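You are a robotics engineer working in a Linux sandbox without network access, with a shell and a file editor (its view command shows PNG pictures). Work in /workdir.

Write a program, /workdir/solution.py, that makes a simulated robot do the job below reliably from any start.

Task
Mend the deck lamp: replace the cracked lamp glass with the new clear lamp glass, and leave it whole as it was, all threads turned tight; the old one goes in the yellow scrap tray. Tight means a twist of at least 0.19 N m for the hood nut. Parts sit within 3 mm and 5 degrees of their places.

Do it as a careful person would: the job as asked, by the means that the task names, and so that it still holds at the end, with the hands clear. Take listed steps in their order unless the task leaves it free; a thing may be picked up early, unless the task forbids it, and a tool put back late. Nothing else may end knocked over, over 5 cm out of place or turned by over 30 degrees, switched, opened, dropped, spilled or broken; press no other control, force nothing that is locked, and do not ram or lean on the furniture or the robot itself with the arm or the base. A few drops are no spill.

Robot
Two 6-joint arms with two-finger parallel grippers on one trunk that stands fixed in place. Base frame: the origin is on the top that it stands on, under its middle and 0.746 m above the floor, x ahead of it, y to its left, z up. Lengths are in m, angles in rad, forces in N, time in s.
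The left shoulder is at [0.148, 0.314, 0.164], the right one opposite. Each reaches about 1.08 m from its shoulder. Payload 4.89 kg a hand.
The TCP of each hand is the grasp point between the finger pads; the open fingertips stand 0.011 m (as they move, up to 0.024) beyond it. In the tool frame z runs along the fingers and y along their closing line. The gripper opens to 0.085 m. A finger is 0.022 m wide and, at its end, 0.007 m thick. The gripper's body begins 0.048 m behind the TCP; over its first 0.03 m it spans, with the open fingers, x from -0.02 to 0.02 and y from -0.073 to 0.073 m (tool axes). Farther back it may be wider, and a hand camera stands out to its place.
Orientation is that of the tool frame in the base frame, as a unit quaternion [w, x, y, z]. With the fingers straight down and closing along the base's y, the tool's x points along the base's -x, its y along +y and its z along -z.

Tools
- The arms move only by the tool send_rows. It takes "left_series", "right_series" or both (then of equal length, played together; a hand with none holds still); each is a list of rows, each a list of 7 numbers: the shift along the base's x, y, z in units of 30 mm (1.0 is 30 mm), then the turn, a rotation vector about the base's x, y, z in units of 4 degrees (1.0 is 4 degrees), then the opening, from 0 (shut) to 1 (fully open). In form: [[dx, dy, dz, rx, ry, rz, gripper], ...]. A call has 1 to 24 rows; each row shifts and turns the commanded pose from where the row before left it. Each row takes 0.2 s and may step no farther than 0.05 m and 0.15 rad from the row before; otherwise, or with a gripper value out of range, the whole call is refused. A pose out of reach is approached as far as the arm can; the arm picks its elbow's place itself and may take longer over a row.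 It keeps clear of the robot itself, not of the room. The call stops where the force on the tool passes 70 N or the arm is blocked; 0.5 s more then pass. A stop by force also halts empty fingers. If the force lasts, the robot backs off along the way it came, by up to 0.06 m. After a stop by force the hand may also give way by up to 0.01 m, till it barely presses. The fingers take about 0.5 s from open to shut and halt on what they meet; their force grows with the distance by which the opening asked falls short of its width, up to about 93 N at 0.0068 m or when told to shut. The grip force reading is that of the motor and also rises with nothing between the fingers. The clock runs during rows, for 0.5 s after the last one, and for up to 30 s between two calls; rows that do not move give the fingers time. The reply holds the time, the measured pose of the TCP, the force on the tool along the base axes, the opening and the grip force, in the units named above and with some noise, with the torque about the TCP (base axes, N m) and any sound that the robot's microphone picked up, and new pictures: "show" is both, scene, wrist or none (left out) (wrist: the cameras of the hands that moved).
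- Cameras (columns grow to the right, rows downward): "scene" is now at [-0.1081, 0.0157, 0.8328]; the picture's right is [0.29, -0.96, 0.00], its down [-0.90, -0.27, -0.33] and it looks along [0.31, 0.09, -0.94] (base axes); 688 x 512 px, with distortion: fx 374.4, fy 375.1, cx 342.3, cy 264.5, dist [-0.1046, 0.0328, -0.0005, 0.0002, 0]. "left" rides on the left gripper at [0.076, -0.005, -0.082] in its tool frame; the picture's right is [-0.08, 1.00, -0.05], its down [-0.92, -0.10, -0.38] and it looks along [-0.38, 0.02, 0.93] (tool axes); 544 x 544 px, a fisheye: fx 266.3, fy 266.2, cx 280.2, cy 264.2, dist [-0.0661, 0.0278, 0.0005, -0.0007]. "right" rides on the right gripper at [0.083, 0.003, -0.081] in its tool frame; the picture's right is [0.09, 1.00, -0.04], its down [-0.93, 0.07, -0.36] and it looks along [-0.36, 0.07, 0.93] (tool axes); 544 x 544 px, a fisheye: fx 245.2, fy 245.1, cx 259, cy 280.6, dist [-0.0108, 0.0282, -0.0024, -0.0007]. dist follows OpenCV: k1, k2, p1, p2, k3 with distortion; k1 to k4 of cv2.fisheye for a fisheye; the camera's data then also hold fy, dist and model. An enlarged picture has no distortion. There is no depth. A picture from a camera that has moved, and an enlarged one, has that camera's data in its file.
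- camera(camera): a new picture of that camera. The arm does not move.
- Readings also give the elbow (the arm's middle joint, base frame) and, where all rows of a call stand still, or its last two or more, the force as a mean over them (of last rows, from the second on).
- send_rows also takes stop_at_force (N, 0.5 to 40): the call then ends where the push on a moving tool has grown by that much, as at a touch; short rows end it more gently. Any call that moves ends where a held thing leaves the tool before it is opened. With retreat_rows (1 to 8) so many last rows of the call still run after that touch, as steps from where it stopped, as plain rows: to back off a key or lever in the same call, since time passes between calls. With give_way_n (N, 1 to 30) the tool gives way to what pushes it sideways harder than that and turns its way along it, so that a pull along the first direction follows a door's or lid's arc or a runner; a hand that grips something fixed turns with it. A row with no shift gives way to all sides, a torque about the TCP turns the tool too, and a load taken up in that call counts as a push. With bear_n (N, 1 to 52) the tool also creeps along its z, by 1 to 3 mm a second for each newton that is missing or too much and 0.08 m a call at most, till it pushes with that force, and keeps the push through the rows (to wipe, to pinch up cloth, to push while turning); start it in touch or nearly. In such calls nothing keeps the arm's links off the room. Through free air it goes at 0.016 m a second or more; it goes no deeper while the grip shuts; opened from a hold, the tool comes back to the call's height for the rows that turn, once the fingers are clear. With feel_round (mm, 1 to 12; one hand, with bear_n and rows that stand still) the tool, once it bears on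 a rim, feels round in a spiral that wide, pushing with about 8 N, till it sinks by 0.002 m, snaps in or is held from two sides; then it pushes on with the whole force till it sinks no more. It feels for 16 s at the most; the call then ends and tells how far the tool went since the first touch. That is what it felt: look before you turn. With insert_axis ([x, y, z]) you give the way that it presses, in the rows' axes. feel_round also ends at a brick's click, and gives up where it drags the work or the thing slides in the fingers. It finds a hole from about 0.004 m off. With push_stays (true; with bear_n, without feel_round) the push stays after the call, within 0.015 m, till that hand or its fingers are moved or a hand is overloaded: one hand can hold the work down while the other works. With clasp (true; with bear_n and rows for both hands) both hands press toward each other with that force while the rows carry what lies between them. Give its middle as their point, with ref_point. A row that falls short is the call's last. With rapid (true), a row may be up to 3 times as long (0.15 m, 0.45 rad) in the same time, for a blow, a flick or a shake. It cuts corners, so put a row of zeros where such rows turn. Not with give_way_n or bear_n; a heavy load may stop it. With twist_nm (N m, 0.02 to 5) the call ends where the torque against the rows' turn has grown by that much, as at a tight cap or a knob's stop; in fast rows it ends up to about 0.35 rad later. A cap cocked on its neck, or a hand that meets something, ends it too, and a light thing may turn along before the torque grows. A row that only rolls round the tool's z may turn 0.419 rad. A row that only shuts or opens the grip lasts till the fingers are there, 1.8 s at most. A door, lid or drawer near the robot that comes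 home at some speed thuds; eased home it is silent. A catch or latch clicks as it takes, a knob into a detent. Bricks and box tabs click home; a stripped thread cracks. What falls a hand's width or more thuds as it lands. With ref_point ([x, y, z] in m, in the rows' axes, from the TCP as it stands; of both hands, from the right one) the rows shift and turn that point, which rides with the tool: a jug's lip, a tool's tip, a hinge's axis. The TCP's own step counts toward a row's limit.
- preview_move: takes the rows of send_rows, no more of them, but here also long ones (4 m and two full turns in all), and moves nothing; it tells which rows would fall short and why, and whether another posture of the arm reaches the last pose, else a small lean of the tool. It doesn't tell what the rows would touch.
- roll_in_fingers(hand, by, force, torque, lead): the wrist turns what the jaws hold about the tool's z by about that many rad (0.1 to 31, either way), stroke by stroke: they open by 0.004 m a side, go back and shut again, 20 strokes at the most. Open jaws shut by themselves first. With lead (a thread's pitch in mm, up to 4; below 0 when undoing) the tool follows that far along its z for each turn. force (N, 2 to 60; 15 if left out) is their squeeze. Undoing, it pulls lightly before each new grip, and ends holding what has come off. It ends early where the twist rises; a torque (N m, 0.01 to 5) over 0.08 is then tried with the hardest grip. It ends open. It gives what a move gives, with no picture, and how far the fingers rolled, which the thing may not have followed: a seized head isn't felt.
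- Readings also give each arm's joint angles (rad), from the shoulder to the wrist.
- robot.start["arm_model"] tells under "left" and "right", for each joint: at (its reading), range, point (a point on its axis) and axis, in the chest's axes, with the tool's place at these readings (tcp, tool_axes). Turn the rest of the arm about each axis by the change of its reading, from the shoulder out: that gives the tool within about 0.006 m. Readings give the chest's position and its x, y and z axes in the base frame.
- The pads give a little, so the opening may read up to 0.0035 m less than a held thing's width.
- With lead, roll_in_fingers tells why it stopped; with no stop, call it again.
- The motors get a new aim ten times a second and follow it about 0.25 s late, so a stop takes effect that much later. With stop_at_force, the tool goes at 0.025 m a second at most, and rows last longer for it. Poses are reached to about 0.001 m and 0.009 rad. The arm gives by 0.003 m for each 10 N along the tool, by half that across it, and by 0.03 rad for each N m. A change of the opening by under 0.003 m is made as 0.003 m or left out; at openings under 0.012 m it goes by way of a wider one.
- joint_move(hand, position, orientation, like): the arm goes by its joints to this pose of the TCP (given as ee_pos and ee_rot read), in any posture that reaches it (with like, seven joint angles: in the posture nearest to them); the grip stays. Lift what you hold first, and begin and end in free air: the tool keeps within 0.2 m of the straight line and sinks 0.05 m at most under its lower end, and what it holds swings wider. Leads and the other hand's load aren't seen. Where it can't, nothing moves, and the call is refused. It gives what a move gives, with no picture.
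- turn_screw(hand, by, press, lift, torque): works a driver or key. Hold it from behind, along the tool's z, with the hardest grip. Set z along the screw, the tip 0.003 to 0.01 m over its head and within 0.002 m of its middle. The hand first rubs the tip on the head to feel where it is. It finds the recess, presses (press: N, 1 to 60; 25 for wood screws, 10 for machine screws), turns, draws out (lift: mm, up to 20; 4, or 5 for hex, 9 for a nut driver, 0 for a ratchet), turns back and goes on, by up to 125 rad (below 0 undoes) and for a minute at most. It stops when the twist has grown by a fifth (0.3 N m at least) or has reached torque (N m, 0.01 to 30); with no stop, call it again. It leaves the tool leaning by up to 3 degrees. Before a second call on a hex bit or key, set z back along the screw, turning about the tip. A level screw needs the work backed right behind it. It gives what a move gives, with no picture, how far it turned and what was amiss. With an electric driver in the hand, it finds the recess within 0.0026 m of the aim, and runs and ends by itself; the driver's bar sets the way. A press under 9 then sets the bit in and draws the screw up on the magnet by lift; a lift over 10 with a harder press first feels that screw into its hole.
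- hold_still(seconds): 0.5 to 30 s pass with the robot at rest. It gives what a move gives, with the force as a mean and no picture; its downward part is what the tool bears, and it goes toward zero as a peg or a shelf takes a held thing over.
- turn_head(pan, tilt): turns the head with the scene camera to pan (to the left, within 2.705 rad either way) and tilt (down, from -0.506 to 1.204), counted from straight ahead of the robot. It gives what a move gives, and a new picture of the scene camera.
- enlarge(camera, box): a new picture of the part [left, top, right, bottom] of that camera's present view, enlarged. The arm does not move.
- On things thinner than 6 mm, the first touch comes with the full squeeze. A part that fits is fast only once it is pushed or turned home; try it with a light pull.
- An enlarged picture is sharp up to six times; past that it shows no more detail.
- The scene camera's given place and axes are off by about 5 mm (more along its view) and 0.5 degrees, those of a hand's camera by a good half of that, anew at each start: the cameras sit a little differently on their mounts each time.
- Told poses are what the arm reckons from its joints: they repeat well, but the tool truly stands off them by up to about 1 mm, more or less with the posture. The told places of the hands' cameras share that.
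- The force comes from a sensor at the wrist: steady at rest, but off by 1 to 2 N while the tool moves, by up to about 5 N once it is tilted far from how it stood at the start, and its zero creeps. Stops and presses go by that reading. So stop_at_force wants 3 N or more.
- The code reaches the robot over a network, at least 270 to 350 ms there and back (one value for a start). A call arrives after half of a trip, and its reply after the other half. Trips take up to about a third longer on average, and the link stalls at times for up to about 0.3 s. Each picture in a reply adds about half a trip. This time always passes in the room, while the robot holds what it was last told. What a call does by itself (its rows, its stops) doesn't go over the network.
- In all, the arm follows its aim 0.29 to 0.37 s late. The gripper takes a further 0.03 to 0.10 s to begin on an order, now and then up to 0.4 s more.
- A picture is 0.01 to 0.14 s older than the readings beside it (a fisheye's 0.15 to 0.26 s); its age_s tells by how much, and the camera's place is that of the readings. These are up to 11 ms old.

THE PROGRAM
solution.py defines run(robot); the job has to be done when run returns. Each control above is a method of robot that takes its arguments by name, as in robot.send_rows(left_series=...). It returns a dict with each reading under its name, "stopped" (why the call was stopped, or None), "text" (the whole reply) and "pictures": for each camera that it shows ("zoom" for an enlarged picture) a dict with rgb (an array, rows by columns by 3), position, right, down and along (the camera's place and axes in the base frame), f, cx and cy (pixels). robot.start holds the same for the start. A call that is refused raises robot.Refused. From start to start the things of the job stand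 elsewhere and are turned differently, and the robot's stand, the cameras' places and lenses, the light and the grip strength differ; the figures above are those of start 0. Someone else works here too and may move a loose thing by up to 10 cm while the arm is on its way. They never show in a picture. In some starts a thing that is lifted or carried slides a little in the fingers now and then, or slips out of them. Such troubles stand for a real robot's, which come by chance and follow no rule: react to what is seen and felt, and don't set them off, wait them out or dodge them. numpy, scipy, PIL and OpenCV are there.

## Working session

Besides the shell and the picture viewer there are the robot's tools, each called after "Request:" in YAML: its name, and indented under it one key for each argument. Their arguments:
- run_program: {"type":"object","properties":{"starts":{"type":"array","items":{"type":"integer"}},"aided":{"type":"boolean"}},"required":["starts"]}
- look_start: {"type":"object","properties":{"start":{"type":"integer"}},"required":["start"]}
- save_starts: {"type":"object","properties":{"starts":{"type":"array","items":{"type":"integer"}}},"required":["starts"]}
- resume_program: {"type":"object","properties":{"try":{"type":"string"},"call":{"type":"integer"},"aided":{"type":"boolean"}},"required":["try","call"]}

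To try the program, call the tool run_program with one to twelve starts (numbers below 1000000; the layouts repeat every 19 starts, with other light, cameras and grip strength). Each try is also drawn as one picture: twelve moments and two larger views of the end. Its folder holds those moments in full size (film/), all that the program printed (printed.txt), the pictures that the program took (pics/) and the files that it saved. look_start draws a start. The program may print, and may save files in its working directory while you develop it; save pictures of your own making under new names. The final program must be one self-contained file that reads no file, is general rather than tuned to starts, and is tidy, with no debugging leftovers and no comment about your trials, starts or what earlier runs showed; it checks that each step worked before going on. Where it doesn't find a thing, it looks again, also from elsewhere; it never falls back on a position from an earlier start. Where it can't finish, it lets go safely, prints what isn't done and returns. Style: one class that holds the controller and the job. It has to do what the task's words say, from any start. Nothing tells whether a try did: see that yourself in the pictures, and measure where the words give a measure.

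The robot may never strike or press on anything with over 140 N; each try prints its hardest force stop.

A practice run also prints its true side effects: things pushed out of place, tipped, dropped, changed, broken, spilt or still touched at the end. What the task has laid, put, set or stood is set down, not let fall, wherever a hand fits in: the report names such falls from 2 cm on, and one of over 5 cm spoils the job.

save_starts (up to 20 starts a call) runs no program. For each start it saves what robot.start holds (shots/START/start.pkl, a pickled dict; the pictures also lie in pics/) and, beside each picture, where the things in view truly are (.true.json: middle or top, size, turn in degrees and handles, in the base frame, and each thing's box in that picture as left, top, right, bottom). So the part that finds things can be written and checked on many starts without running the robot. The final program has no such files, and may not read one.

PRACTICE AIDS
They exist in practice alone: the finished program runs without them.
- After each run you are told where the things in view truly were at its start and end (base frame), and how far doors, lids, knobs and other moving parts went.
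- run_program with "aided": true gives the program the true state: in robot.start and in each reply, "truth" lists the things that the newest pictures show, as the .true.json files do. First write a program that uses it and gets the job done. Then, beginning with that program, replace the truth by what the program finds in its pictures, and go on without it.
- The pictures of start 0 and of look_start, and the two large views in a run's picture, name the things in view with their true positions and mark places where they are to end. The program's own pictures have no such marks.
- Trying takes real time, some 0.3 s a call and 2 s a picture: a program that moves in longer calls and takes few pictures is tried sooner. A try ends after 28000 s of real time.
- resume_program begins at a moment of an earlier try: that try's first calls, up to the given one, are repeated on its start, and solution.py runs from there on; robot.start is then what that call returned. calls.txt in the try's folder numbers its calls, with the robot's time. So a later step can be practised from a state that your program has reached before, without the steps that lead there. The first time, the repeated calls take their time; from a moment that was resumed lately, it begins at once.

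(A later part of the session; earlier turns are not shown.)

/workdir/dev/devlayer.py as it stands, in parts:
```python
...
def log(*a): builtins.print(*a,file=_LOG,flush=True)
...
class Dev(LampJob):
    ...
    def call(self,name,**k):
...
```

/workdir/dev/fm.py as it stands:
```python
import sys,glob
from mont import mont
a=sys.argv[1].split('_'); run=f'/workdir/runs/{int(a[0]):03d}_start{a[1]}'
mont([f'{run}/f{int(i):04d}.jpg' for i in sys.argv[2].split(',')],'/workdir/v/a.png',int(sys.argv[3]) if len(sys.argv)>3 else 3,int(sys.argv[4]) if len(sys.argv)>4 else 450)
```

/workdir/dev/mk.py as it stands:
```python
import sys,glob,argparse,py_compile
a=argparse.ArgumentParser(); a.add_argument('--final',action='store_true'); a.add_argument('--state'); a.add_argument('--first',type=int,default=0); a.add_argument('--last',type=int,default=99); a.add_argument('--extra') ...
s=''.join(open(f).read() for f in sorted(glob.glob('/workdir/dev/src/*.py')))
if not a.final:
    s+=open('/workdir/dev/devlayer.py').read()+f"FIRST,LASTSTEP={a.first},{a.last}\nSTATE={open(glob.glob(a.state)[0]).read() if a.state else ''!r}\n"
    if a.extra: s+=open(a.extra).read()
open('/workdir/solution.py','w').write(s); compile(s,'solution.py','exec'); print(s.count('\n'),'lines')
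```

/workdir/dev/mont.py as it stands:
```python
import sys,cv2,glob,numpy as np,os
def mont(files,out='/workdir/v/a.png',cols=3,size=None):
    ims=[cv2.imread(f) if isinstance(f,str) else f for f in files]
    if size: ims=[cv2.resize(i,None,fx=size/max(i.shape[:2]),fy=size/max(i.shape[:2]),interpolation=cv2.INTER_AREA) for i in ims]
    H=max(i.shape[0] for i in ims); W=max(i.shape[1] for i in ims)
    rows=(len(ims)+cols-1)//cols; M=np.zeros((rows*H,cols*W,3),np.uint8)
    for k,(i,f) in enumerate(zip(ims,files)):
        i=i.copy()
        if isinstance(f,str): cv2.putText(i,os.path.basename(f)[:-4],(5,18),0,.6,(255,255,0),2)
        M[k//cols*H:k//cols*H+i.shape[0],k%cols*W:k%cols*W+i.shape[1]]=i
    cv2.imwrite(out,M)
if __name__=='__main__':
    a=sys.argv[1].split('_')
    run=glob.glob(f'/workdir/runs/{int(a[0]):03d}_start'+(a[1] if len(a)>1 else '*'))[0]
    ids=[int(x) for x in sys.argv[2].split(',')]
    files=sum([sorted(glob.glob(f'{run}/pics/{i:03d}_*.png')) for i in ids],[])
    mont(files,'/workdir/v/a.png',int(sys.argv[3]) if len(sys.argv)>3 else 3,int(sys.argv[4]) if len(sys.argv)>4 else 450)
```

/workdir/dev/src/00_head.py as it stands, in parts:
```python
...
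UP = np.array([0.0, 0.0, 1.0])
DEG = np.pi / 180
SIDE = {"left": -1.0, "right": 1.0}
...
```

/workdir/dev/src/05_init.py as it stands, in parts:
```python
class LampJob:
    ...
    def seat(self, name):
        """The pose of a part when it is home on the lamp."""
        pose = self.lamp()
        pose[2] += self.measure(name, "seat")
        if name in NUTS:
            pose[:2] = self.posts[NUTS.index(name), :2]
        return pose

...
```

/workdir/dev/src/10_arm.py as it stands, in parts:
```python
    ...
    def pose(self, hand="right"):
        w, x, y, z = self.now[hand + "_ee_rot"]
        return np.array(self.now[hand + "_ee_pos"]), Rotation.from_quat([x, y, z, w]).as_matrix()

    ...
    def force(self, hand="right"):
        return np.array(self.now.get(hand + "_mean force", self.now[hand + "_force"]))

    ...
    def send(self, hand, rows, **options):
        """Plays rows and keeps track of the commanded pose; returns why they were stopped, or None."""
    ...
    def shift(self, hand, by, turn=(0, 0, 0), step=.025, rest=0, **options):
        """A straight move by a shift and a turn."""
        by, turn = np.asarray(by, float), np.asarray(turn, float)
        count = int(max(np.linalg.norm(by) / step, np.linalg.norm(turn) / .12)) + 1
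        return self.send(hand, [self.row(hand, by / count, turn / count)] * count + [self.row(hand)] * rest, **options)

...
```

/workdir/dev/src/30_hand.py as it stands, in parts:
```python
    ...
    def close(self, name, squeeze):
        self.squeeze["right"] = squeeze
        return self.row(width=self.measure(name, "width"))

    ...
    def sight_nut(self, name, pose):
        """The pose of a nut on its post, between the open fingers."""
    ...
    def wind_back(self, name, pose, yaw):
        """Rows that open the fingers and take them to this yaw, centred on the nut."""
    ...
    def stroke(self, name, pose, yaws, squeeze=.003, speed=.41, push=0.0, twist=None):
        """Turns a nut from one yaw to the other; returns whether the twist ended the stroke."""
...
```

View /workdir/v/a.png

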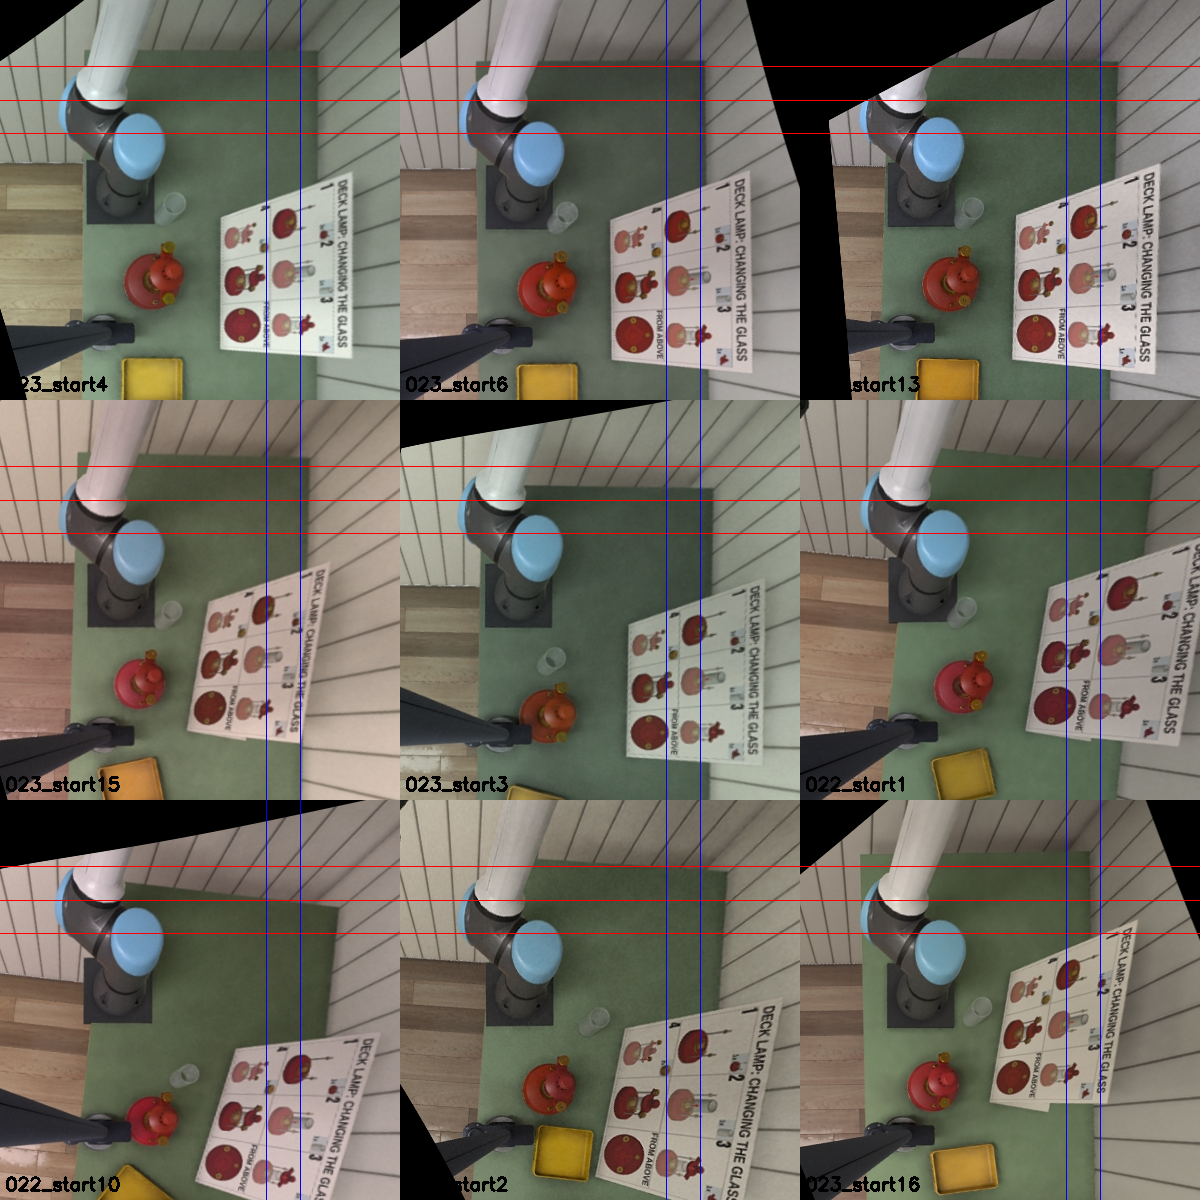

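```bash
cd /workdir; sed -n '/=== 13/,$p' runs/028_start1/log.txt | cut -c1-150 | sed 's/stopped in row/STOP/; s/(right hand): the//; s/screw_down.screw_down.//; s/tighten.tighten.//' | awk 'NR>=46' | awk '/twist r/{n++; t=t" "$(NF-2); if(n%3==0){print "      twist",t,$NF; t=""}; next} {print}' | head -150; cd dev; python3 fm.py 028_7 111,114,123,128 2 600
```

```text
308 [708] stroke r p[157.0 64.7 161.0] y34.4 [-0.  -0.4] F[-0.1 -0.5 -0.1] T0.03 w25.0 g17 
309 [709] open r p[157.0 64.8 161.0] y34.3 [-0.  -0.4] F[-0.1 -0.5 -0.1] T0.02 w34.3 g0 
310   FIND NUT r ok 0.83 [157.0 64.8 148.7] a[-7.7 0.0 0.0] s0.951 d[0.0 -0.3 -0.2] err[0.0 -0.2 -0.3] y144 t0
311 [714] stroke r p[157.0 64.5 161.2] y34.1 [-0.  -0.3] F[ 0.1 -0.5  0.3] T0.03 w25.7 g18 
312 [719] stroke r p[157.0 64.4 160.7] y34.4 [-0.1 -0.1] F[ 0.1 -0.6 -0.1] T0.02 w26.5 g18 
313 [723] stroke r p[157.0 64.2 160.0] y34.3 [ 0.1 -0.3] F[-0.1 -0.4  0. ] T0.03 w26.5 g18 
314 [725] open r p[157.0 64.2 160.0] y34.2 [ 0.1 -0.3] F[-0.3 -0.3  0. ] T0.01 w34.7 g0 
315   FIND NUT r ok 0.82 [156.7 64.3 148.0] a[-7.7 0.0 0.0] s0.951 d[-0.3 -0.5 0.1] err[-0.3 0.3 -0.0] y-144 t0
316 [730] stroke r p[156.9 63.9 159.5] y34.4 [ 0.1 -0.2] F[ 0.2 -0.2  0.2] T0.05 w26.5 g18 
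317 [731] open r p[156.9 63.9 160.5] y34.4 [-0.1 -0.1] F[ 0.1 -0.3 -0.7] T0.01 w34.7 g0 
318   FIND NUT r ok 0.80 [156.7 64.0 147.5] a[-7.7 0.0 0.0] s0.951 d[0.0 -0.3 -0.2] err[-0.3 0.0 -0.5] y120 t0
319 [735] stroke r p[156.7 63.8 159.2] y130.2 [0.4 0.2] F[-0.2 -0.1 -0.2] T0.0 w26.1 g18 
320 [742] stroke r p[156.7 64.1 159.0] y34.6 [ 0.1 -0.4] F[ 0.4  0.8 -2.6] T0.0 w26.1 g17 
321 [744] open r p[156.7 63.7 160.3] y34.6 [0. 0.] F[ 0.2 -0.2 -0.4] T0.03 w34.3 g0 
322   FIND NUT r ok 0.83 [156.7 63.5 147.2] a[-7.7 0.0 0.0] s0.951 d[-0.0 -0.5 -0.3] err[-0.3 0.5 -0.8] y24 t0
323 [748] stroke r p[157.1 62.8 159.6] y130.3 [ 0.1 -0. ] F[ 1.  -3.2  0.5] T0.02 w25.7 g17 
324 [754] stroke r p[157.0 62.9 159.3] y43.9 [-0.1 -0.3] F[ 0.1 -0.2  0. ] T-0.03 w25.0 g17 STOP 23  
325 [755] open r p[157.0 62.8 159.2] y44.4 [-0.1 -0.3] F[ 0.  -0.5 -0. ] T0.01 w34.3 g0 
326 [757] hold_lamp.hold_lamp.press.shift l p[97.0 133.1 63.5] y16.8  F[-1.2  5.5 20.8] T-0.29 w0.0 g39 
327 [758] hold_lamp.hold_lamp.press.shift l p[97.0 133.1 63.5] y16.8  F[ 1.3  2.7 22.2] T-0.32 w0.0 g38 
  HOLD [-1.669  0.172  0.029 -0.077  2.536  1.742]
328   FIND NUT r ok 0.79 [156.9 63.2 147.3] a[-7.7 0.0 0.0] s0.951 d[0.2 -0.3 0.1] err[-0.1 0.2 -0.7] y-66 t0
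  SWING [ 38. 128.]
331 [762] r p[156.9 62.5 160.1] y128.6 [-0.2  0.2] F[ 0.  -0.2 -0.2] T-0.01 w34.3 g0 
      twist  T-0.02 T-0.02 T-0.01 g0
335 [767] r p[157.1 63.1 160.4] y128.4 [-0.   0.3] F[ 0.7 -0.7  0.2] T-0.05 w25.7 g18 
336 [769] shift r p[157.1 63.2 160.4] y125.9 [0.  0.3] F[-0.1 -0.3  0.2] T0.33 w26.1 g19 
      twist  T0.02 T0.21 T0.01 g19
340 [774] shift r p[157.1 63.2 160.3] y123.1 [0.  0.3] F[0.4 0.2 0. ] T0.35 w26.1 g20 
      twist  T0.09 T0.21 T0.16 g19
344 [779] shift r p[156.8 63.3 160.2] y120.0 [0.  0.3] F[0.  0.5 0. ] T0.29 w26.5 g20 
      twist  T0.02 T0.03 T0.07 g20
348 [784] shift r p[156.7 63.3 160.2] y117.1 [0.  0.3] F[0.1 0.1 0.3] T0.31 w26.5 g21 
      twist  T0.15 T0.07 T0.14 g20
352 [789] shift r p[156.7 63.4 160.1] y114.0 [0.  0.3] F[0.4 0.7 0.1] T0.27 w26.5 g21 
      twist  T0.13 T0.08 T0.02 g21
356 [794] shift r p[156.7 63.4 160.1] y111.0 [0.  0.3] F[ 0.3  0.1 -0.2] T0.24 w26.5 g21 
      twist  T0.26 T0.19 T0.08 g21
360 [799] shift r p[156.8 63.5 160.0] y107.8 [0.  0.3] F[ 0.5  0.2 -0.3] T0.27 w26.5 g21 
      twist  T0.21 T0.01 T0.0 g22
364 [804] shift r p[156.8 63.5 160.0] y105.0 [0.  0.3] F[0.3 0.3 0. ] T0.23 w26.5 g21 
      twist  T0.16 T0.11 T0.03 g21
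368 [809] open r p[156.8 63.5 159.9] y104.5 [0.  0.3] F[-0.  -0.2 -0.2] T0.02 w34.7 g0 
369   FIND NUT r ok 0.82 [156.7 62.8 147.1] a[-7.7 0.0 0.0] s0.951 d[-0.2 -0.4 -0.2] err[-0.3 -0.2 -0.9] y-71 t0
  SWING [ 38. 128.]
372 [812] r p[156.7 63.5 159.9] y128.3 [-0.1  0.3] F[ 0.  -0.4  0.1] T0.0 w34.7 g0 
      twist  T0.0 T0.01 T0.01 g0
376 [818] r p[156.6 63.3 159.9] y128.3 [-0.2  0.2] F[-0.1 -0.6  0.2] T0.06 w25.4 g18 
377 [819] shift r p[156.6 63.4 159.9] y126.0 [-0.2  0.2] F[ 0.4  0.2 -0.3] T0.39 w25.4 g20 
      twist  T0.19 T0.21 T0.09 g20
381 [824] shift r p[156.6 63.4 159.8] y123.2 [-0.1  0.3] F[ 0.6  0.  -0.2] T0.4 w25.7 g20 
      twist  T0.21 T0.09 T0.22 g21
385 [829] shift r p[156.5 63.5 159.8] y119.9 [-0.1  0.3] F[ 0.6  0.3 -0.1] T0.38 w26.1 g21 
      twist  T0.13 T0.05 T0.09 g23
389 [834] shift r p[156.7 63.1 159.7] y116.9 [ 0. -0.] F[-0.1  0.7 -0.1] T0.35 w26.5 g22 
      twist  T0.16 T0.22 T0.17 g23
393 [840] shift r p[156.7 63.0 159.5] y113.8 [ 0. -0.] F[-0.5 -0.8 -0.3] T0.31 w26.5 g24 
      twist  T0.21 T0.12 T0.13 g24
397 [845] shift r p[156.7 63.0 159.6] y110.9 [ 0. -0.] F[ 0.1  0.  -0.1] T0.34 w26.5 g24 
      twist  T0.24 T0.13 T0.05 g24
401 [850] shift r p[156.6 63.0 159.7] y108.0 [ 0. -0.] F[ 0.3  0.1 -0.1] T0.29 w26.5 g25 
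      twist  T0.11 T0.2 T0.12 g24
405 [855] shift r p[156.6 63.0 159.8] y105.0 [ 0. -0.] F[ 0.7  0.3 -0.1] T0.28 w26.5 g24 
      twist  T0.27 T0.1 T0.15 g24
409 [862] open r p[156.5 63.0 159.8] y104.5 [ 0. -0.] F[ 0.2 -0.1 -0.6] T0.02 w34.7 g0 
410   FIND NUT r ok 0.81 [156.4 62.5 147.2] a[-7.7 0.0 0.0] s0.951 d[-0.3 -0.3 0.1] err[-0.6 -0.5 -0.8] y-73 t0
  SWING [ 38. 128.]
413 [864] r p[156.5 63.0 159.7] y128.3 [ 0. -0.] F[ 0.2 -0.5 -0.2] T0.0 w34.7 g0 
      twist  T-0.01 T-0.01 T-0.01 g0
417 [870] r p[156.4 62.9 159.8] y128.3 [ 0. -0.] F[ 0.1 -0.4  0.2] T-0.04 w25.0 g19 
418 [871] shift r p[156.3 63.0 159.7] y126.1 [ 0. -0.] F[ 0.1  0.1 -0.1] T0.44 w25.4 g20 
      twist  T0.37 T0.16 T0.13 g20
422 [877] shift r p[156.3 63.0 159.7] y123.0 [0.1 0.1] F[-0.9  3.1 -0.4] T0.41 w25.7 g23 
      twist  T0.12 T0.34 T0.14 g24
426 [882] shift r p[156.3 62.8 159.6] y120.1 [0.  0.3] F[0.4 0.2 0. ] T0.42 w25.7 g25 
      twist  T0.12 T0.27 T0.2 g25
430 [888] shift r p[156.1 62.8 159.9] y116.8 [-0.   0.2] F[-1.  -1.1 -0.2] T0.39 w26.1 g26 
      twist  T0.32 T0.1 T0.07 g26
434 [893] shift r p[156.0 62.8 160.0] y114.1 [-0.1  0.2] F[ 0.5 -0.2 -0.1] T0.45 w26.5 g28 
      twist  T0.17 T0.29 T0.08 g28
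438 [898] shift r p[155.9 62.8 160.1] y111.2 [-0.   0.2] F[ 0.4 -0.1 -0.3] T0.39 w26.5 g28 
      twist  T0.31 T0.2 T0.0 g28
442 [903] shift r p[155.9 62.6 160.2] y108.0 [-0.1  0.1] F[ 0.1 -0.9  0. ] T0.39 w26.5 g29 
      twist  T0.3 T0.24 T0.04 g28
446 [908] shift r p[156.0 62.6 160.3] y105.2 [-0.2 -0. ] F[-2.6 -2.2 -0.1] T0.36 w26.5 g29 
      twist  T0.14 T-0.04 T0.15 g29
450 [915] open r p[156.0 62.5 159.2] y104.6 [-0.3  0. ] F[-0.2 -0.2 -0.3] T0.01 w34.3 g0 
451   FIND NUT r ok 0.80 [156.1 62.1 147.1] a[-7.7 0.0 0.0] s0.951 d[-0.4 -0.3 -0.1] err[0.1 0.1 -0.9] y-76 t0
  SWING [ 38. 128.]
454 [918] r p[155.9 62.5 160.0] y128.3 [-0.2 -0.1] F[ 0.1 -0.2  0.3] T-0.01 w34.3 g0 
      twist  T-0.01 T-0.02 T-0.02 g0
458 [924] r p[155.9 62.5 160.1] y128.0 [-0.2 -0.1] F[ 0.2 -0.3  0.7] T-0.11 w25.0 g29 
459 [925] shift r p[155.8 62.5 160.0] y126.3 [-0.1  0.1] F[0.1 0.  0.1] T0.43 w24.6 g28 
      twist  T0.41 T0.11 T0.25 g28
463 [930] shift r p[155.5 62.4 160.0] y123.6 [-0.1  0.1] F[-0.7 -1.   0. ] T0.64 w25.0 g28 
      twist  T0.2 T0.42 T0.28 g29
467 [935] shift r p[155.4 62.3 159.9] y120.4 [-0.3  0. ] F[ 0.  -0.8  0.1] T0.57 w25.4 g31 
      twist  T0.44 T0.15 T0.12 g30
471 [940] shift r p[155.4 62.2 159.9] y117.3 [-0.3  0. ] F[ 0.2 -0.1 -0.1] T0.58 w25.7 g32 
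      twist  T0.2 T0.25 T0.26 g31
475 [945] shift r p[155.6 61.9 159.8] y114.6 [-0.3 -0.1] F[-1.9 -2.8 -0.1] T0.52 w26.1 g32 
      twist  T0.49 T0.14 T0.28 g33
479 [950] shift r p[155.5 61.5 159.5] y111.6 [-0.1 -0.2] F[-3.  -2.2 -0.2] T0.55 w26.1 g34 
      twist  T0.35 T0.11 T0.3 g34
483 [956] shift r p[155.3 61.9 159.5] y108.0 [-0.1 -0.2] F[-2.7 -0.1  0.1] T0.17 w26.5 g47 
      twist  T0.29 T0.34 T0.25 g47
487 [961] shift r p[155.1 61.8 159.7] y105.7 [ 0.1 -0.1] F[-1.3 -1.4  0.1] T0.65 w26.5 g48 
      twist  T0.5 T0.23 T0.03 g47
491 [967] open r p[155.1 61.7 159.5] y104.6 [-0.1 -0.2] F[ 0.1 -0.4  0. ] T-0.02 w35.1 g0 
Traceback (most recent call last):
  File "solution.py", line 1267, in run
    step()
    ~~~~^^
  File "solution.py", line 1341, in run
    def run(): log(f'=== {i} {t}'); self.dump(f's{i}'); s()
                                                        ~^^
  File "solution.py", line 1228, in fasten
    self.tighten(name, self.screw_down(name))
    ~~~~~~~~~~~~^^^^^^^^^^^^^^^^^^^^^^^^^^^^^
  File "solution.py", line 1336, in tighten
    def tighten(self,*a): self.dump('tighten'); return super().tighten(*a)
                                                       ~~~~~~~~~~~~~~~^^^^
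  File "solution.py", line 1090, in tighten
    raise RuntimeError(f"the {name} does not get tight")
RuntimeError: the right nut does not get tight

492 [969] let_go.let_go.lift_hand.open r p[155.1 61.7 159.5] y104.6 [-0.1 -0.2] F[ 0.2 -0.3  0. ] T-0.02 w43.3 g0 
493 [972] let_go.let_go.lift_hand.shift r p[155.9 62.0 220.2] y104.6 [-0.1 -0.2] F[ 0.1 -0.1 -0.2] T-0.02 w43.3 g0 
494 [974] let_go.let_go.let_lamp_go.shift l p[96.8 133.9 80.2] y16.2  F[0.1 2.1 0.1] T-0.3 w0.0 g39 
```

View /workdir/v/a.png

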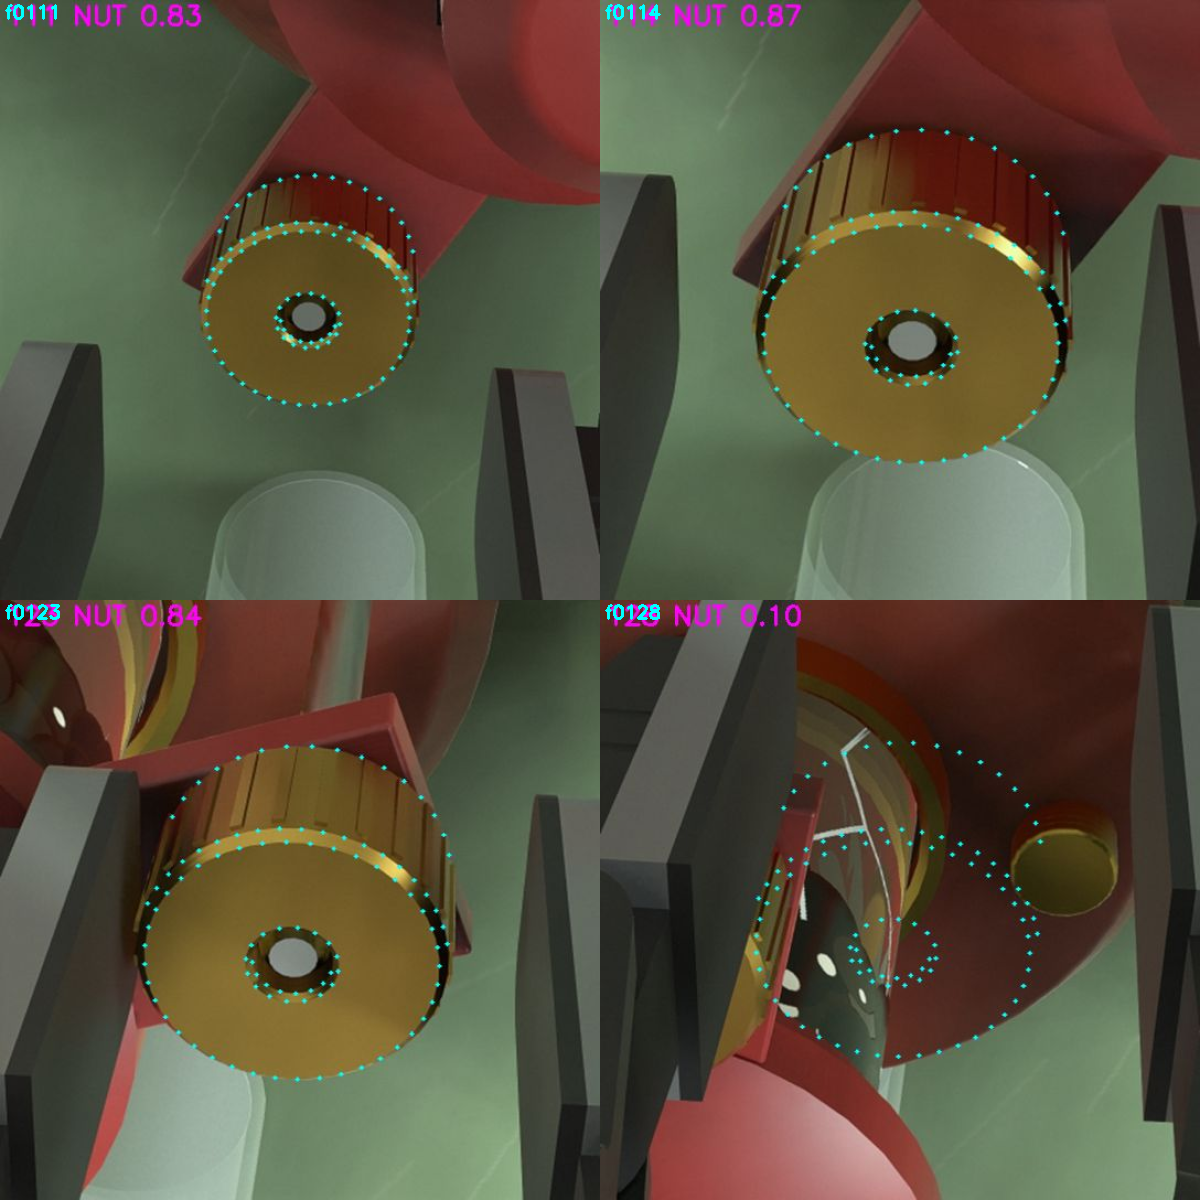

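```bash
cd /workdir; ls runs/028_start7/*.b64 runs/028_start1/*.b64; grep -A3 SWING runs/028_start1/log.txt | head -10 | cut -c1-150; sed -n '/=== 5/,/=== 6/p' runs/028_start7/log.txt | cut -c1-150 | awk 'NR>18' | grep -v FIND | cut -d' ' -f1,3,5- | head -50
```

```text
runs/028_start1/state_0000_s0.b64
runs/028_start1/state_0002_s1.b64
runs/028_start1/state_0032_s2.b64
runs/028_start1/state_0035_s3.b64
runs/028_start1/state_0038_s4.b64
runs/028_start1/state_0044_s5.b64
runs/028_start1/state_0108_s6.b64
runs/028_start1/state_0174_s7.b64
runs/028_start1/state_0190_s8.b64
runs/028_start1/state_0207_s9.b64
runs/028_start1/state_0214_s10.b64
runs/028_start1/state_0224_puton.b64
runs/028_start1/state_0233_s11.b64
runs/028_start1/state_0242_puton.b64
runs/028_start1/state_0253_s12.b64
runs/028_start1/state_0262_s13.b64
runs/028_start1/state_0271_puton.b64
runs/028_start1/state_0279_screw.b64
runs/028_start1/state_0324_tighten.b64
runs/028_start1/state_0491_fail.b64
runs/028_start7/state_0000_s0.b64
runs/028_start7/state_0002_s1.b64
runs/028_start7/state_0030_s2.b64
runs/028_start7/state_0034_s3.b64
runs/028_start7/state_0037_s4.b64
runs/028_start7/state_0044_s5.b64
runs/028_start7/state_0108_s6.b64
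runs/028_start7/state_0163_fail.b64
  SWING [ 35. 131.]
53 [96] unscrew.stroke r p[158.0 66.9 160.9] y131.9 [ 0.  -0.3] F[3.6 1.3 2.1] T-0.04 w26.5 g47 
54 [101] unscrew.stroke r p[158.4 66.4 161.0] y131.8 [ 0.3 -0.2] F[ 2.3 -2.6  0.2] T-0.02 w26.5 g18 
55 [105] unscrew.stroke r p[158.1 66.7 161.4] y132.0 [-0.  -0.4] F[ 3.6  2.3 -0.4] T-0.02 w25.7 g17 
--
  SWING [ 35. 131.]
119 [268] unscrew.stroke r p[171.1 184.7 160.9] y131.4 [ 0.1 -0.4] F[0.9 0.7 0.2] T0.0 w26.5 g46 
120 [273] unscrew.stroke r p[171.3 184.4 161.0] y131.3 [ 0.  -0.3] F[1.2 0.5 0.1] T-0.02 w26.5 g18 
121 [277] unscrew.stroke r p[171.3 184.4 161.4] y131.5 [ 0.  -0.3] F[ 3.1  1.8 -0.2] T-0.01 w25.7 g18 
--
63 unscrew.stroke p[134.2 -14.0 148.6] y134.8 [ 0.1 -0.4] F[-1.9 -3.3  0. ] T-0.04 w23.9 g18 
64 unscrew.stroke p[133.7 -13.5 148.7] y134.7 [ 0.2 -0.2] F[-0.8 -0.7  0.1] T-0.02 w23.9 g17 
65 unscrew.stroke p[133.8 -13.5 149.1] y135.2 [ 0.2 -0.2] F[-1.8 -3.3  0.3] T-0.02 w23.9 g14 
66 unscrew.open p[133.8 -13.6 149.1] y135.3 [ 0.2 -0.2] F[ 0.2 -0.1 -0.4] T0.01 w32.5 g0 
68 unscrew.stroke p[133.6 -13.6 149.5] y135.0 [0.  0.1] F[-3.8  0.7  0.2] T-0.02 w23.1 g21 
69 unscrew.stroke p[133.8 -13.9 149.8] y135.1 [-0.  -0.1] F[-1.9 -2.8  0.7] T-0.03 w22.4 g6 
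70 unscrew.stroke p[133.8 -13.7 150.2] y135.0 [ 0.1 -0.1] F[-1.8 -3.6  0.4] T-0.02 w23.1 g21 
71 unscrew.open p[133.8 -13.7 150.2] y135.2 [ 0.2 -0.2] F[ 0.2 -0.2 -0.3] T0.0 w32.5 g0 
73 unscrew.stroke p[134.2 -14.5 150.2] y135.0 [ 0.1 -0. ] F[ 0.3 -0.1 -0.5] T-0.01 w23.7 g14 
74 unscrew.stroke p[134.1 -14.4 150.5] y134.7 [ 0.2 -0.1] F[-0.2  0.3 -0.5] T-0.03 w23.9 g17 
75 unscrew.stroke p[134.2 -14.8 151.1] y135.1 [ 0.2 -0.1] F[-1.3 -3.   0.7] T-0.01 w23.9 g15 
76 unscrew.open p[134.2 -14.8 151.1] y134.6 [ 0.2 -0.1] F[-0.1 -0.8  0. ] T0.0 w32.5 g0 
78 unscrew.stroke p[133.5 -13.6 151.1] y135.0 [ 0. -0.] F[-4.   0.6  0. ] T-0.03 w23.9 g13 
79 unscrew.stroke p[133.9 -14.1 151.4] y135.0 [ 0.2 -0.2] F[-0.6 -0.4 -0.4] T-0.02 w23.1 g21 
80 unscrew.stroke p[134.0 -14.1 151.6] y134.6 [ 0.2 -0.7] F[-0.9 -2.7  0.4] T-0.02 w22.4 g6 
81 unscrew.open p[134.3 -14.3 151.8] y134.5 [-0.1  0. ] F[-0.2 -0.6  0.2] T0.0 w32.0 g0 
83 unscrew.stroke p[134.0 -14.1 152.0] y134.8 [ 0.1 -0.1] F[-0.9 -0.2 -0.1] T-0.03 w23.1 g22 
84 unscrew.stroke p[134.2 -14.2 152.2] y134.7 [ 0.3 -0.4] F[-1.  -3.5  0. ] T0.0 w23.7 g14 
85 unscrew.stroke p[133.6 -14.3 152.4] y134.8 [ 0.2 -0.2] F[-1.2 -0.7  0.1] T-0.02 w23.9 g17 
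86 unscrew.open p[134.0 -13.3 152.2] y134.7 [ 0.2 -0.2] F[-0.6 -0.3 -0.2] T0.0 w32.5 g0 
88 unscrew.stroke p[134.0 -14.8 152.5] y134.5 [ 0.1 -0.4] F[-1.1 -3.5  0.5] T-0.03 w23.9 g15 
89 unscrew.stroke p[133.2 -13.9 152.8] y135.1 [ 0.1 -0.1] F[-4.2  0.6  0.4] T-0.02 w23.9 g14 
90 unscrew.stroke p[133.9 -14.2 153.8] y134.8 [ 0. -0.] F[-0.5 -0.9  0.1] T-0.02 w23.1 g22 
91 unscrew.open p[133.9 -14.2 153.8] y134.7 [ 0. -0.] F[-0.1 -0.5 -0.2] T-0.01 w32.5 g0 
93 unscrew.stroke p[133.8 -14.0 153.7] y134.8 [ 0.2 -0.2] F[-0.5 -0.8 -0.2] T0.0 w22.4 g6 
94 unscrew.stroke p[133.9 -14.1 153.6] y134.7 [ 0.2 -0.2] F[-1.6 -2.4  0.7] T0.01 w23.1 g12 
95 unscrew.stroke p[133.9 -14.1 154.2] y134.7 [ 0.1 -0.3] F[-0.9  0.2 -0.1] T0.0 w23.9 g12 
96 unscrew.open p[133.9 -14.1 154.1] y134.6 [ 0.1 -0.3] F[-0.6  0.2  0.1] T0.0 w32.5 g0 
98 unscrew p[134.0 -13.8 154.1] y86.8 [-0.2 -0.2] F[-0.1 -0.3 -0.3] T-0.01 w32.5 g0 
99 lift p[134.0 -13.8 154.1] y86.8 [-0.2 -0.2] F[-0.1 -0.2 -0.1] T-0.01 w23.9 g29 
100 lift.shift p[133.9 -14.2 161.5] y86.8 [-0.2 -0.2] F[ 0.1 -0.2 -0.6] T-0.02 w23.9 g29 
101 lift.shift p[134.1 -13.9 174.2] y86.8 [-0.2 -0.2] F[ 0.1 -0.1 -1.1] T-0.02 w23.9 g30 
102 lay_down.carry.travel p[183.0 -95.5 50.6] y90.4 [ 0.  -0.6] F[ 0.3  0.1 -0.7] T0.0 w23.9 g29 
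104 lay_down.lower.line.shift p[183.0 -95.5 51.7] y90.4 [ 0.  -0.6] F[ 0.3 -0.3 -0.4] T0.0 w23.9 g29 
105 lay_down.lower.line.shift p[183.7 -95.2 30.8] y90.4 [ 0.  -0.6] F[ 0.   0.1 -0.4] T0.01 w23.9 g29 
106 lay_down.lower.shift p[183.1 -95.6 24.7] y90.4 [ 0.  -0.6] F[ 0.  -0.2  0.3] T0.02 w23.9 g30 stopped in row 6 (right hand): the force on t
107 lay_down.release.open p[183.0 -95.6 24.6] y90.4 [ 0.  -0.6] F[-0.2 -0.2  0. ] T0.01 w34.1 g0 
108 lay_down.release.line.shift p[183.2 -95.7 51.3] y90.4 [ 0.  -0.6] F[ 0.1 -0.2 -0.1] T-0.01 w34.1 g0 
=== take the left nut
```

```bash
cd /workdir/dev; cat > e8.py <<'E'
def extra(self):
    self.width['right']=.038
    for h in SIDE: self.aim[h]=self.pose(h)
    n='left nut'; pose=self.sight_nut(n,self.seat(n))
    def L(t): log('     ',t,'left',self.force('left').round(1),'T',self.now['right_wrist_torque'])
    self.send('right',self.wind_back(n,pose,37*DEG)); L('wound')
    self.call('camera',camera='right'); self.call('camera',camera='left')
    self.send('right',[self.close(n,.003)]); L('closed3')
    self.send('right',[self.close(n,.008)]); L('closed8')
    for i in range(3): self.call('hold_still',seconds=.5); L('hold')
    for i in range(4): self.shift('right',[0,0,0],4*DEG*UP); L('turn')
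    for sq in (.008,.008,.008,.008):
        r=self.stroke(n,pose,np.radians([37,133]),sq); L('stroke'); log(r)
        if r: break
E
python3 mk.py --first 0 --last 0 --state '../runs/028_start7/state_0108_s6.b64' --extra e8.py
```

```text
1365 lines
```

Request:
resume_program:
  try: "028_start7"
  call: 118
  aided: true

```text
start 7: the program ran to its end; ended at 295 s after 17 calls; force stops 0; side effects: dl tank is still touched; dl nut0 is still touched; picture: runs/029_start7/film.png
truly, at the start (base frame, m): clear lamp glass middle [0.075, 0.229, 0.033], turned -85.0 degrees; lamp hood middle [0.138, 0.04, 0.135], turned -94.0 degrees; hood nut middle [0.142, 0.094, 0.125], turned -94.0 degrees; hood nut middle [0.134, -0.014, 0.125], turned -94.0 degrees; cracked lamp glass middle [0.138, 0.04, 0.076], turned -94.0 degrees; yellow scrap tray top [0.057, -0.234, -0.001], turned -96.0 degrees
truly, at the end (base frame, m): clear lamp glass middle [0.075, 0.229, 0.033], turned -85.0 degrees; lamp hood middle [0.138, 0.039, 0.135], turned -95.0 degrees; hood nut middle [0.143, 0.093, 0.126], turned -54.0 degrees; hood nut middle [0.183, -0.096, 0.002], turned -5.0 degrees; cracked lamp glass middle [0.138, 0.039, 0.075], turned -95.0 degrees; yellow scrap tray top [0.057, -0.234, -0.001], turned -96.0 degrees; deck lamp middle [0.138, 0.039, 0.063], turned -95.0 degrees; leaflet middle [0.345, 0.145, 0.124], turned -91.0 degrees; scrap tray middle [0.057, -0.234, 0.009], turned -96.0 degrees
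The lamp is mended and the cracked glass is in the tray.
```

```bash
cd /workdir; cut -c1-170 runs/029_start7/log.txt; ls runs/029_start7/pics
```

```text
=== -1 extra
109   FIND NUT r ok 0.85 [142.8 93.3 132.2] a[-4.1 0.0 0.0] s0.865 d[0.7 -0.9 -0.3] err[-0.2 0.3 0.2] y-95 t0
110 [266] <lambda>.extra r p[142.0 93.3 146.0] y37.0 [0.1 0.1] F[-0.2  0.  -0.3] T0.02 w32.0 g0 
      wound left [-1.3  0.8 21.6] T [0.02, -0.02, 0.02]
113 [268] <lambda>.extra r p[142.4 92.9 146.2] y37.2 [0.1 0.1] F[ 1.1 -1.8  0.3] T0.01 w23.9 g17 
      closed3 left [-0.9  1.1 21.6] T [0.03, 0.0, 0.01]
114 [270] <lambda>.extra r p[142.4 92.9 146.2] y37.2 [0.1 0.1] F[-0.  -1.8  0.3] T-0.05 w23.9 g47 
      closed8 left [-0.9  1.1 21.6] T [0.33, 0.28, -0.05]
115 [272] <lambda>.extra r p[142.4 92.9 146.2] y37.1 [0.2 0.2] F[ 0.  -0.6  0.4] T0.21 w23.9 g48 
      hold left [-0.9  1.1 21.6] T [-0.27, -0.24, 0.21]
116 [273] <lambda>.extra r p[142.4 92.9 146.2] y37.2 [0.2 0.2] F[ 0.  -0.6  0.3] T0.14 w23.9 g48 
      hold left [-0.9  1.1 21.6] T [0.07, 0.17, 0.14]
117 [274] <lambda>.extra r p[142.4 92.9 146.2] y37.1 [0.2 0.2] F[-0.  -0.6  0.4] T0.07 w23.9 g47 
      hold left [-0.9  1.1 21.6] T [0.34, 0.32, 0.07]
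118 [275] <lambda>.extra.shift r p[142.4 93.0 146.2] y40.6 [0.1 0. ] F[-1.4 -3.3  0.4] T-0.29 w23.9 g48 
      turn left [-0.9  1.3 21.7] T [0.01, 0.06, -0.29]
119 [276] <lambda>.extra.shift r p[142.4 92.9 146.2] y45.0 [0.1 0. ] F[ 0.8 -0.9  0.3] T-0.17 w23.9 g47 
      turn left [-1.2  1.3 21.7] T [0.1, 0.31, -0.17]
120 [278] <lambda>.extra.shift r p[142.4 92.9 146.2] y49.0 [0.1 0. ] F[-0.7 -0.1 -0.1] T-0.01 w23.9 g48 
      turn left [-0.6  0.8 21.5] T [-0.16, -0.22, -0.01]
121 [279] <lambda>.extra.shift r p[142.4 93.0 146.2] y52.9 [0. 0.] F[-0.1 -0.6 -0.7] T-0.01 w23.9 g48 
      turn left [-0.7  1.2 21.5] T [-0.07, 0.0, -0.01]
122 [282] <lambda>.extra.stroke r p[142.5 93.0 146.6] y133.4 [ 0. -0.] F[-0.4 -1.   2.1] T-0.03 w22.9 g45 
      stroke left [-0.9  1.  21.5] T [0.03, 0.06, -0.03]
None
123 [286] <lambda>.extra.stroke r p[142.6 92.9 146.4] y133.3 [0.  0.1] F[0.  0.1 0.1] T0.01 w22.9 g46 
      stroke left [-0.6  1.1 21.5] T [0.0, 0.01, 0.01]
None
124 [291] <lambda>.extra.stroke r p[142.6 92.9 146.8] y133.0 [-0.1  0.2] F[-0.3 -0.4  2.5] T0.0 w23.7 g47 
      stroke left [-0.5  0.9 21.7] T [-0.06, 0.01, 0.0]
None
125 [295] <lambda>.extra.stroke r p[142.1 93.4 146.8] y133.2 [-0.1  0.2] F[-0.3 -1.4  2.4] T-0.02 w23.9 g47 
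      stroke left [-0.8  1.  21.7] T [-0.02, 0.02, -0.02]
None
149_zoom.json
149_zoom.png
151_right.json
151_right.png
152_left.json
152_left.png
```

```bash
cd /workdir/dev; grep -h "^324 " ../runs/028_start1/log.txt; grep -rh -o "stopped in row [0-9]* ([a-z]* hand): .*" ../runs/*/printed.txt ../runs/*/log.txt | sed 's/row [0-9]*//; s/left/right/' | cut -c1-260 | sort | uniq -c | sort -rn | head -12; grep -rh -o "stop=stopped.*\|stop=[^N].*" ../runs/*/printed.txt | sed 's/row [0-9]*//' | cut -c1-200| sort | uniq -c | sort -rn | head
```

```text
324 [754] screw_down.screw_down.stroke r p[157.0 62.9 159.3] y43.9 [-0.1 -0.3] F[ 0.1 -0.2  0. ] T-0.03 w25.0 g17 stopped in row 23 (right hand): the torque grew by the amount asked; t
     56 stopped in  (right hand): the force on the tool changed by as much as was asked; the commanded pose now lies on the row's line, as far along as the tool got
     22 stopped in  (right hand): the force on the tool changed by as muc
     21 stopped in  (right hand): the force on the tool changed by as mu
     18 stopped in  (right hand): the force on the tool changed by as much
      8 stopped in  (right hand): the held thing right the tool; the commanded pose is now the measured one
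      4 stopped in  (right hand): the force on the tool passed its limit a
      2 stopped in  (right hand): the torque grew by the amount asked; the commanded pose is now the measured one
      2 stopped in  (right hand): the arm was blocked (forearm on somethin
      1 stopped in  (right hand): the torque grew by the amount asked; t
      1 stopped in  (right hand): the force on the tool passed its limit 
      3 stop=stopped in  (left hand): the force on the tool changed by as much as was asked; the commanded pose now lies on the row's line, as far along as the tool got
      2 stop=stopped in  (right hand): the force on the tool changed by as much as was asked; the commanded pose now lies on the row's line, as far along as the tool got
```

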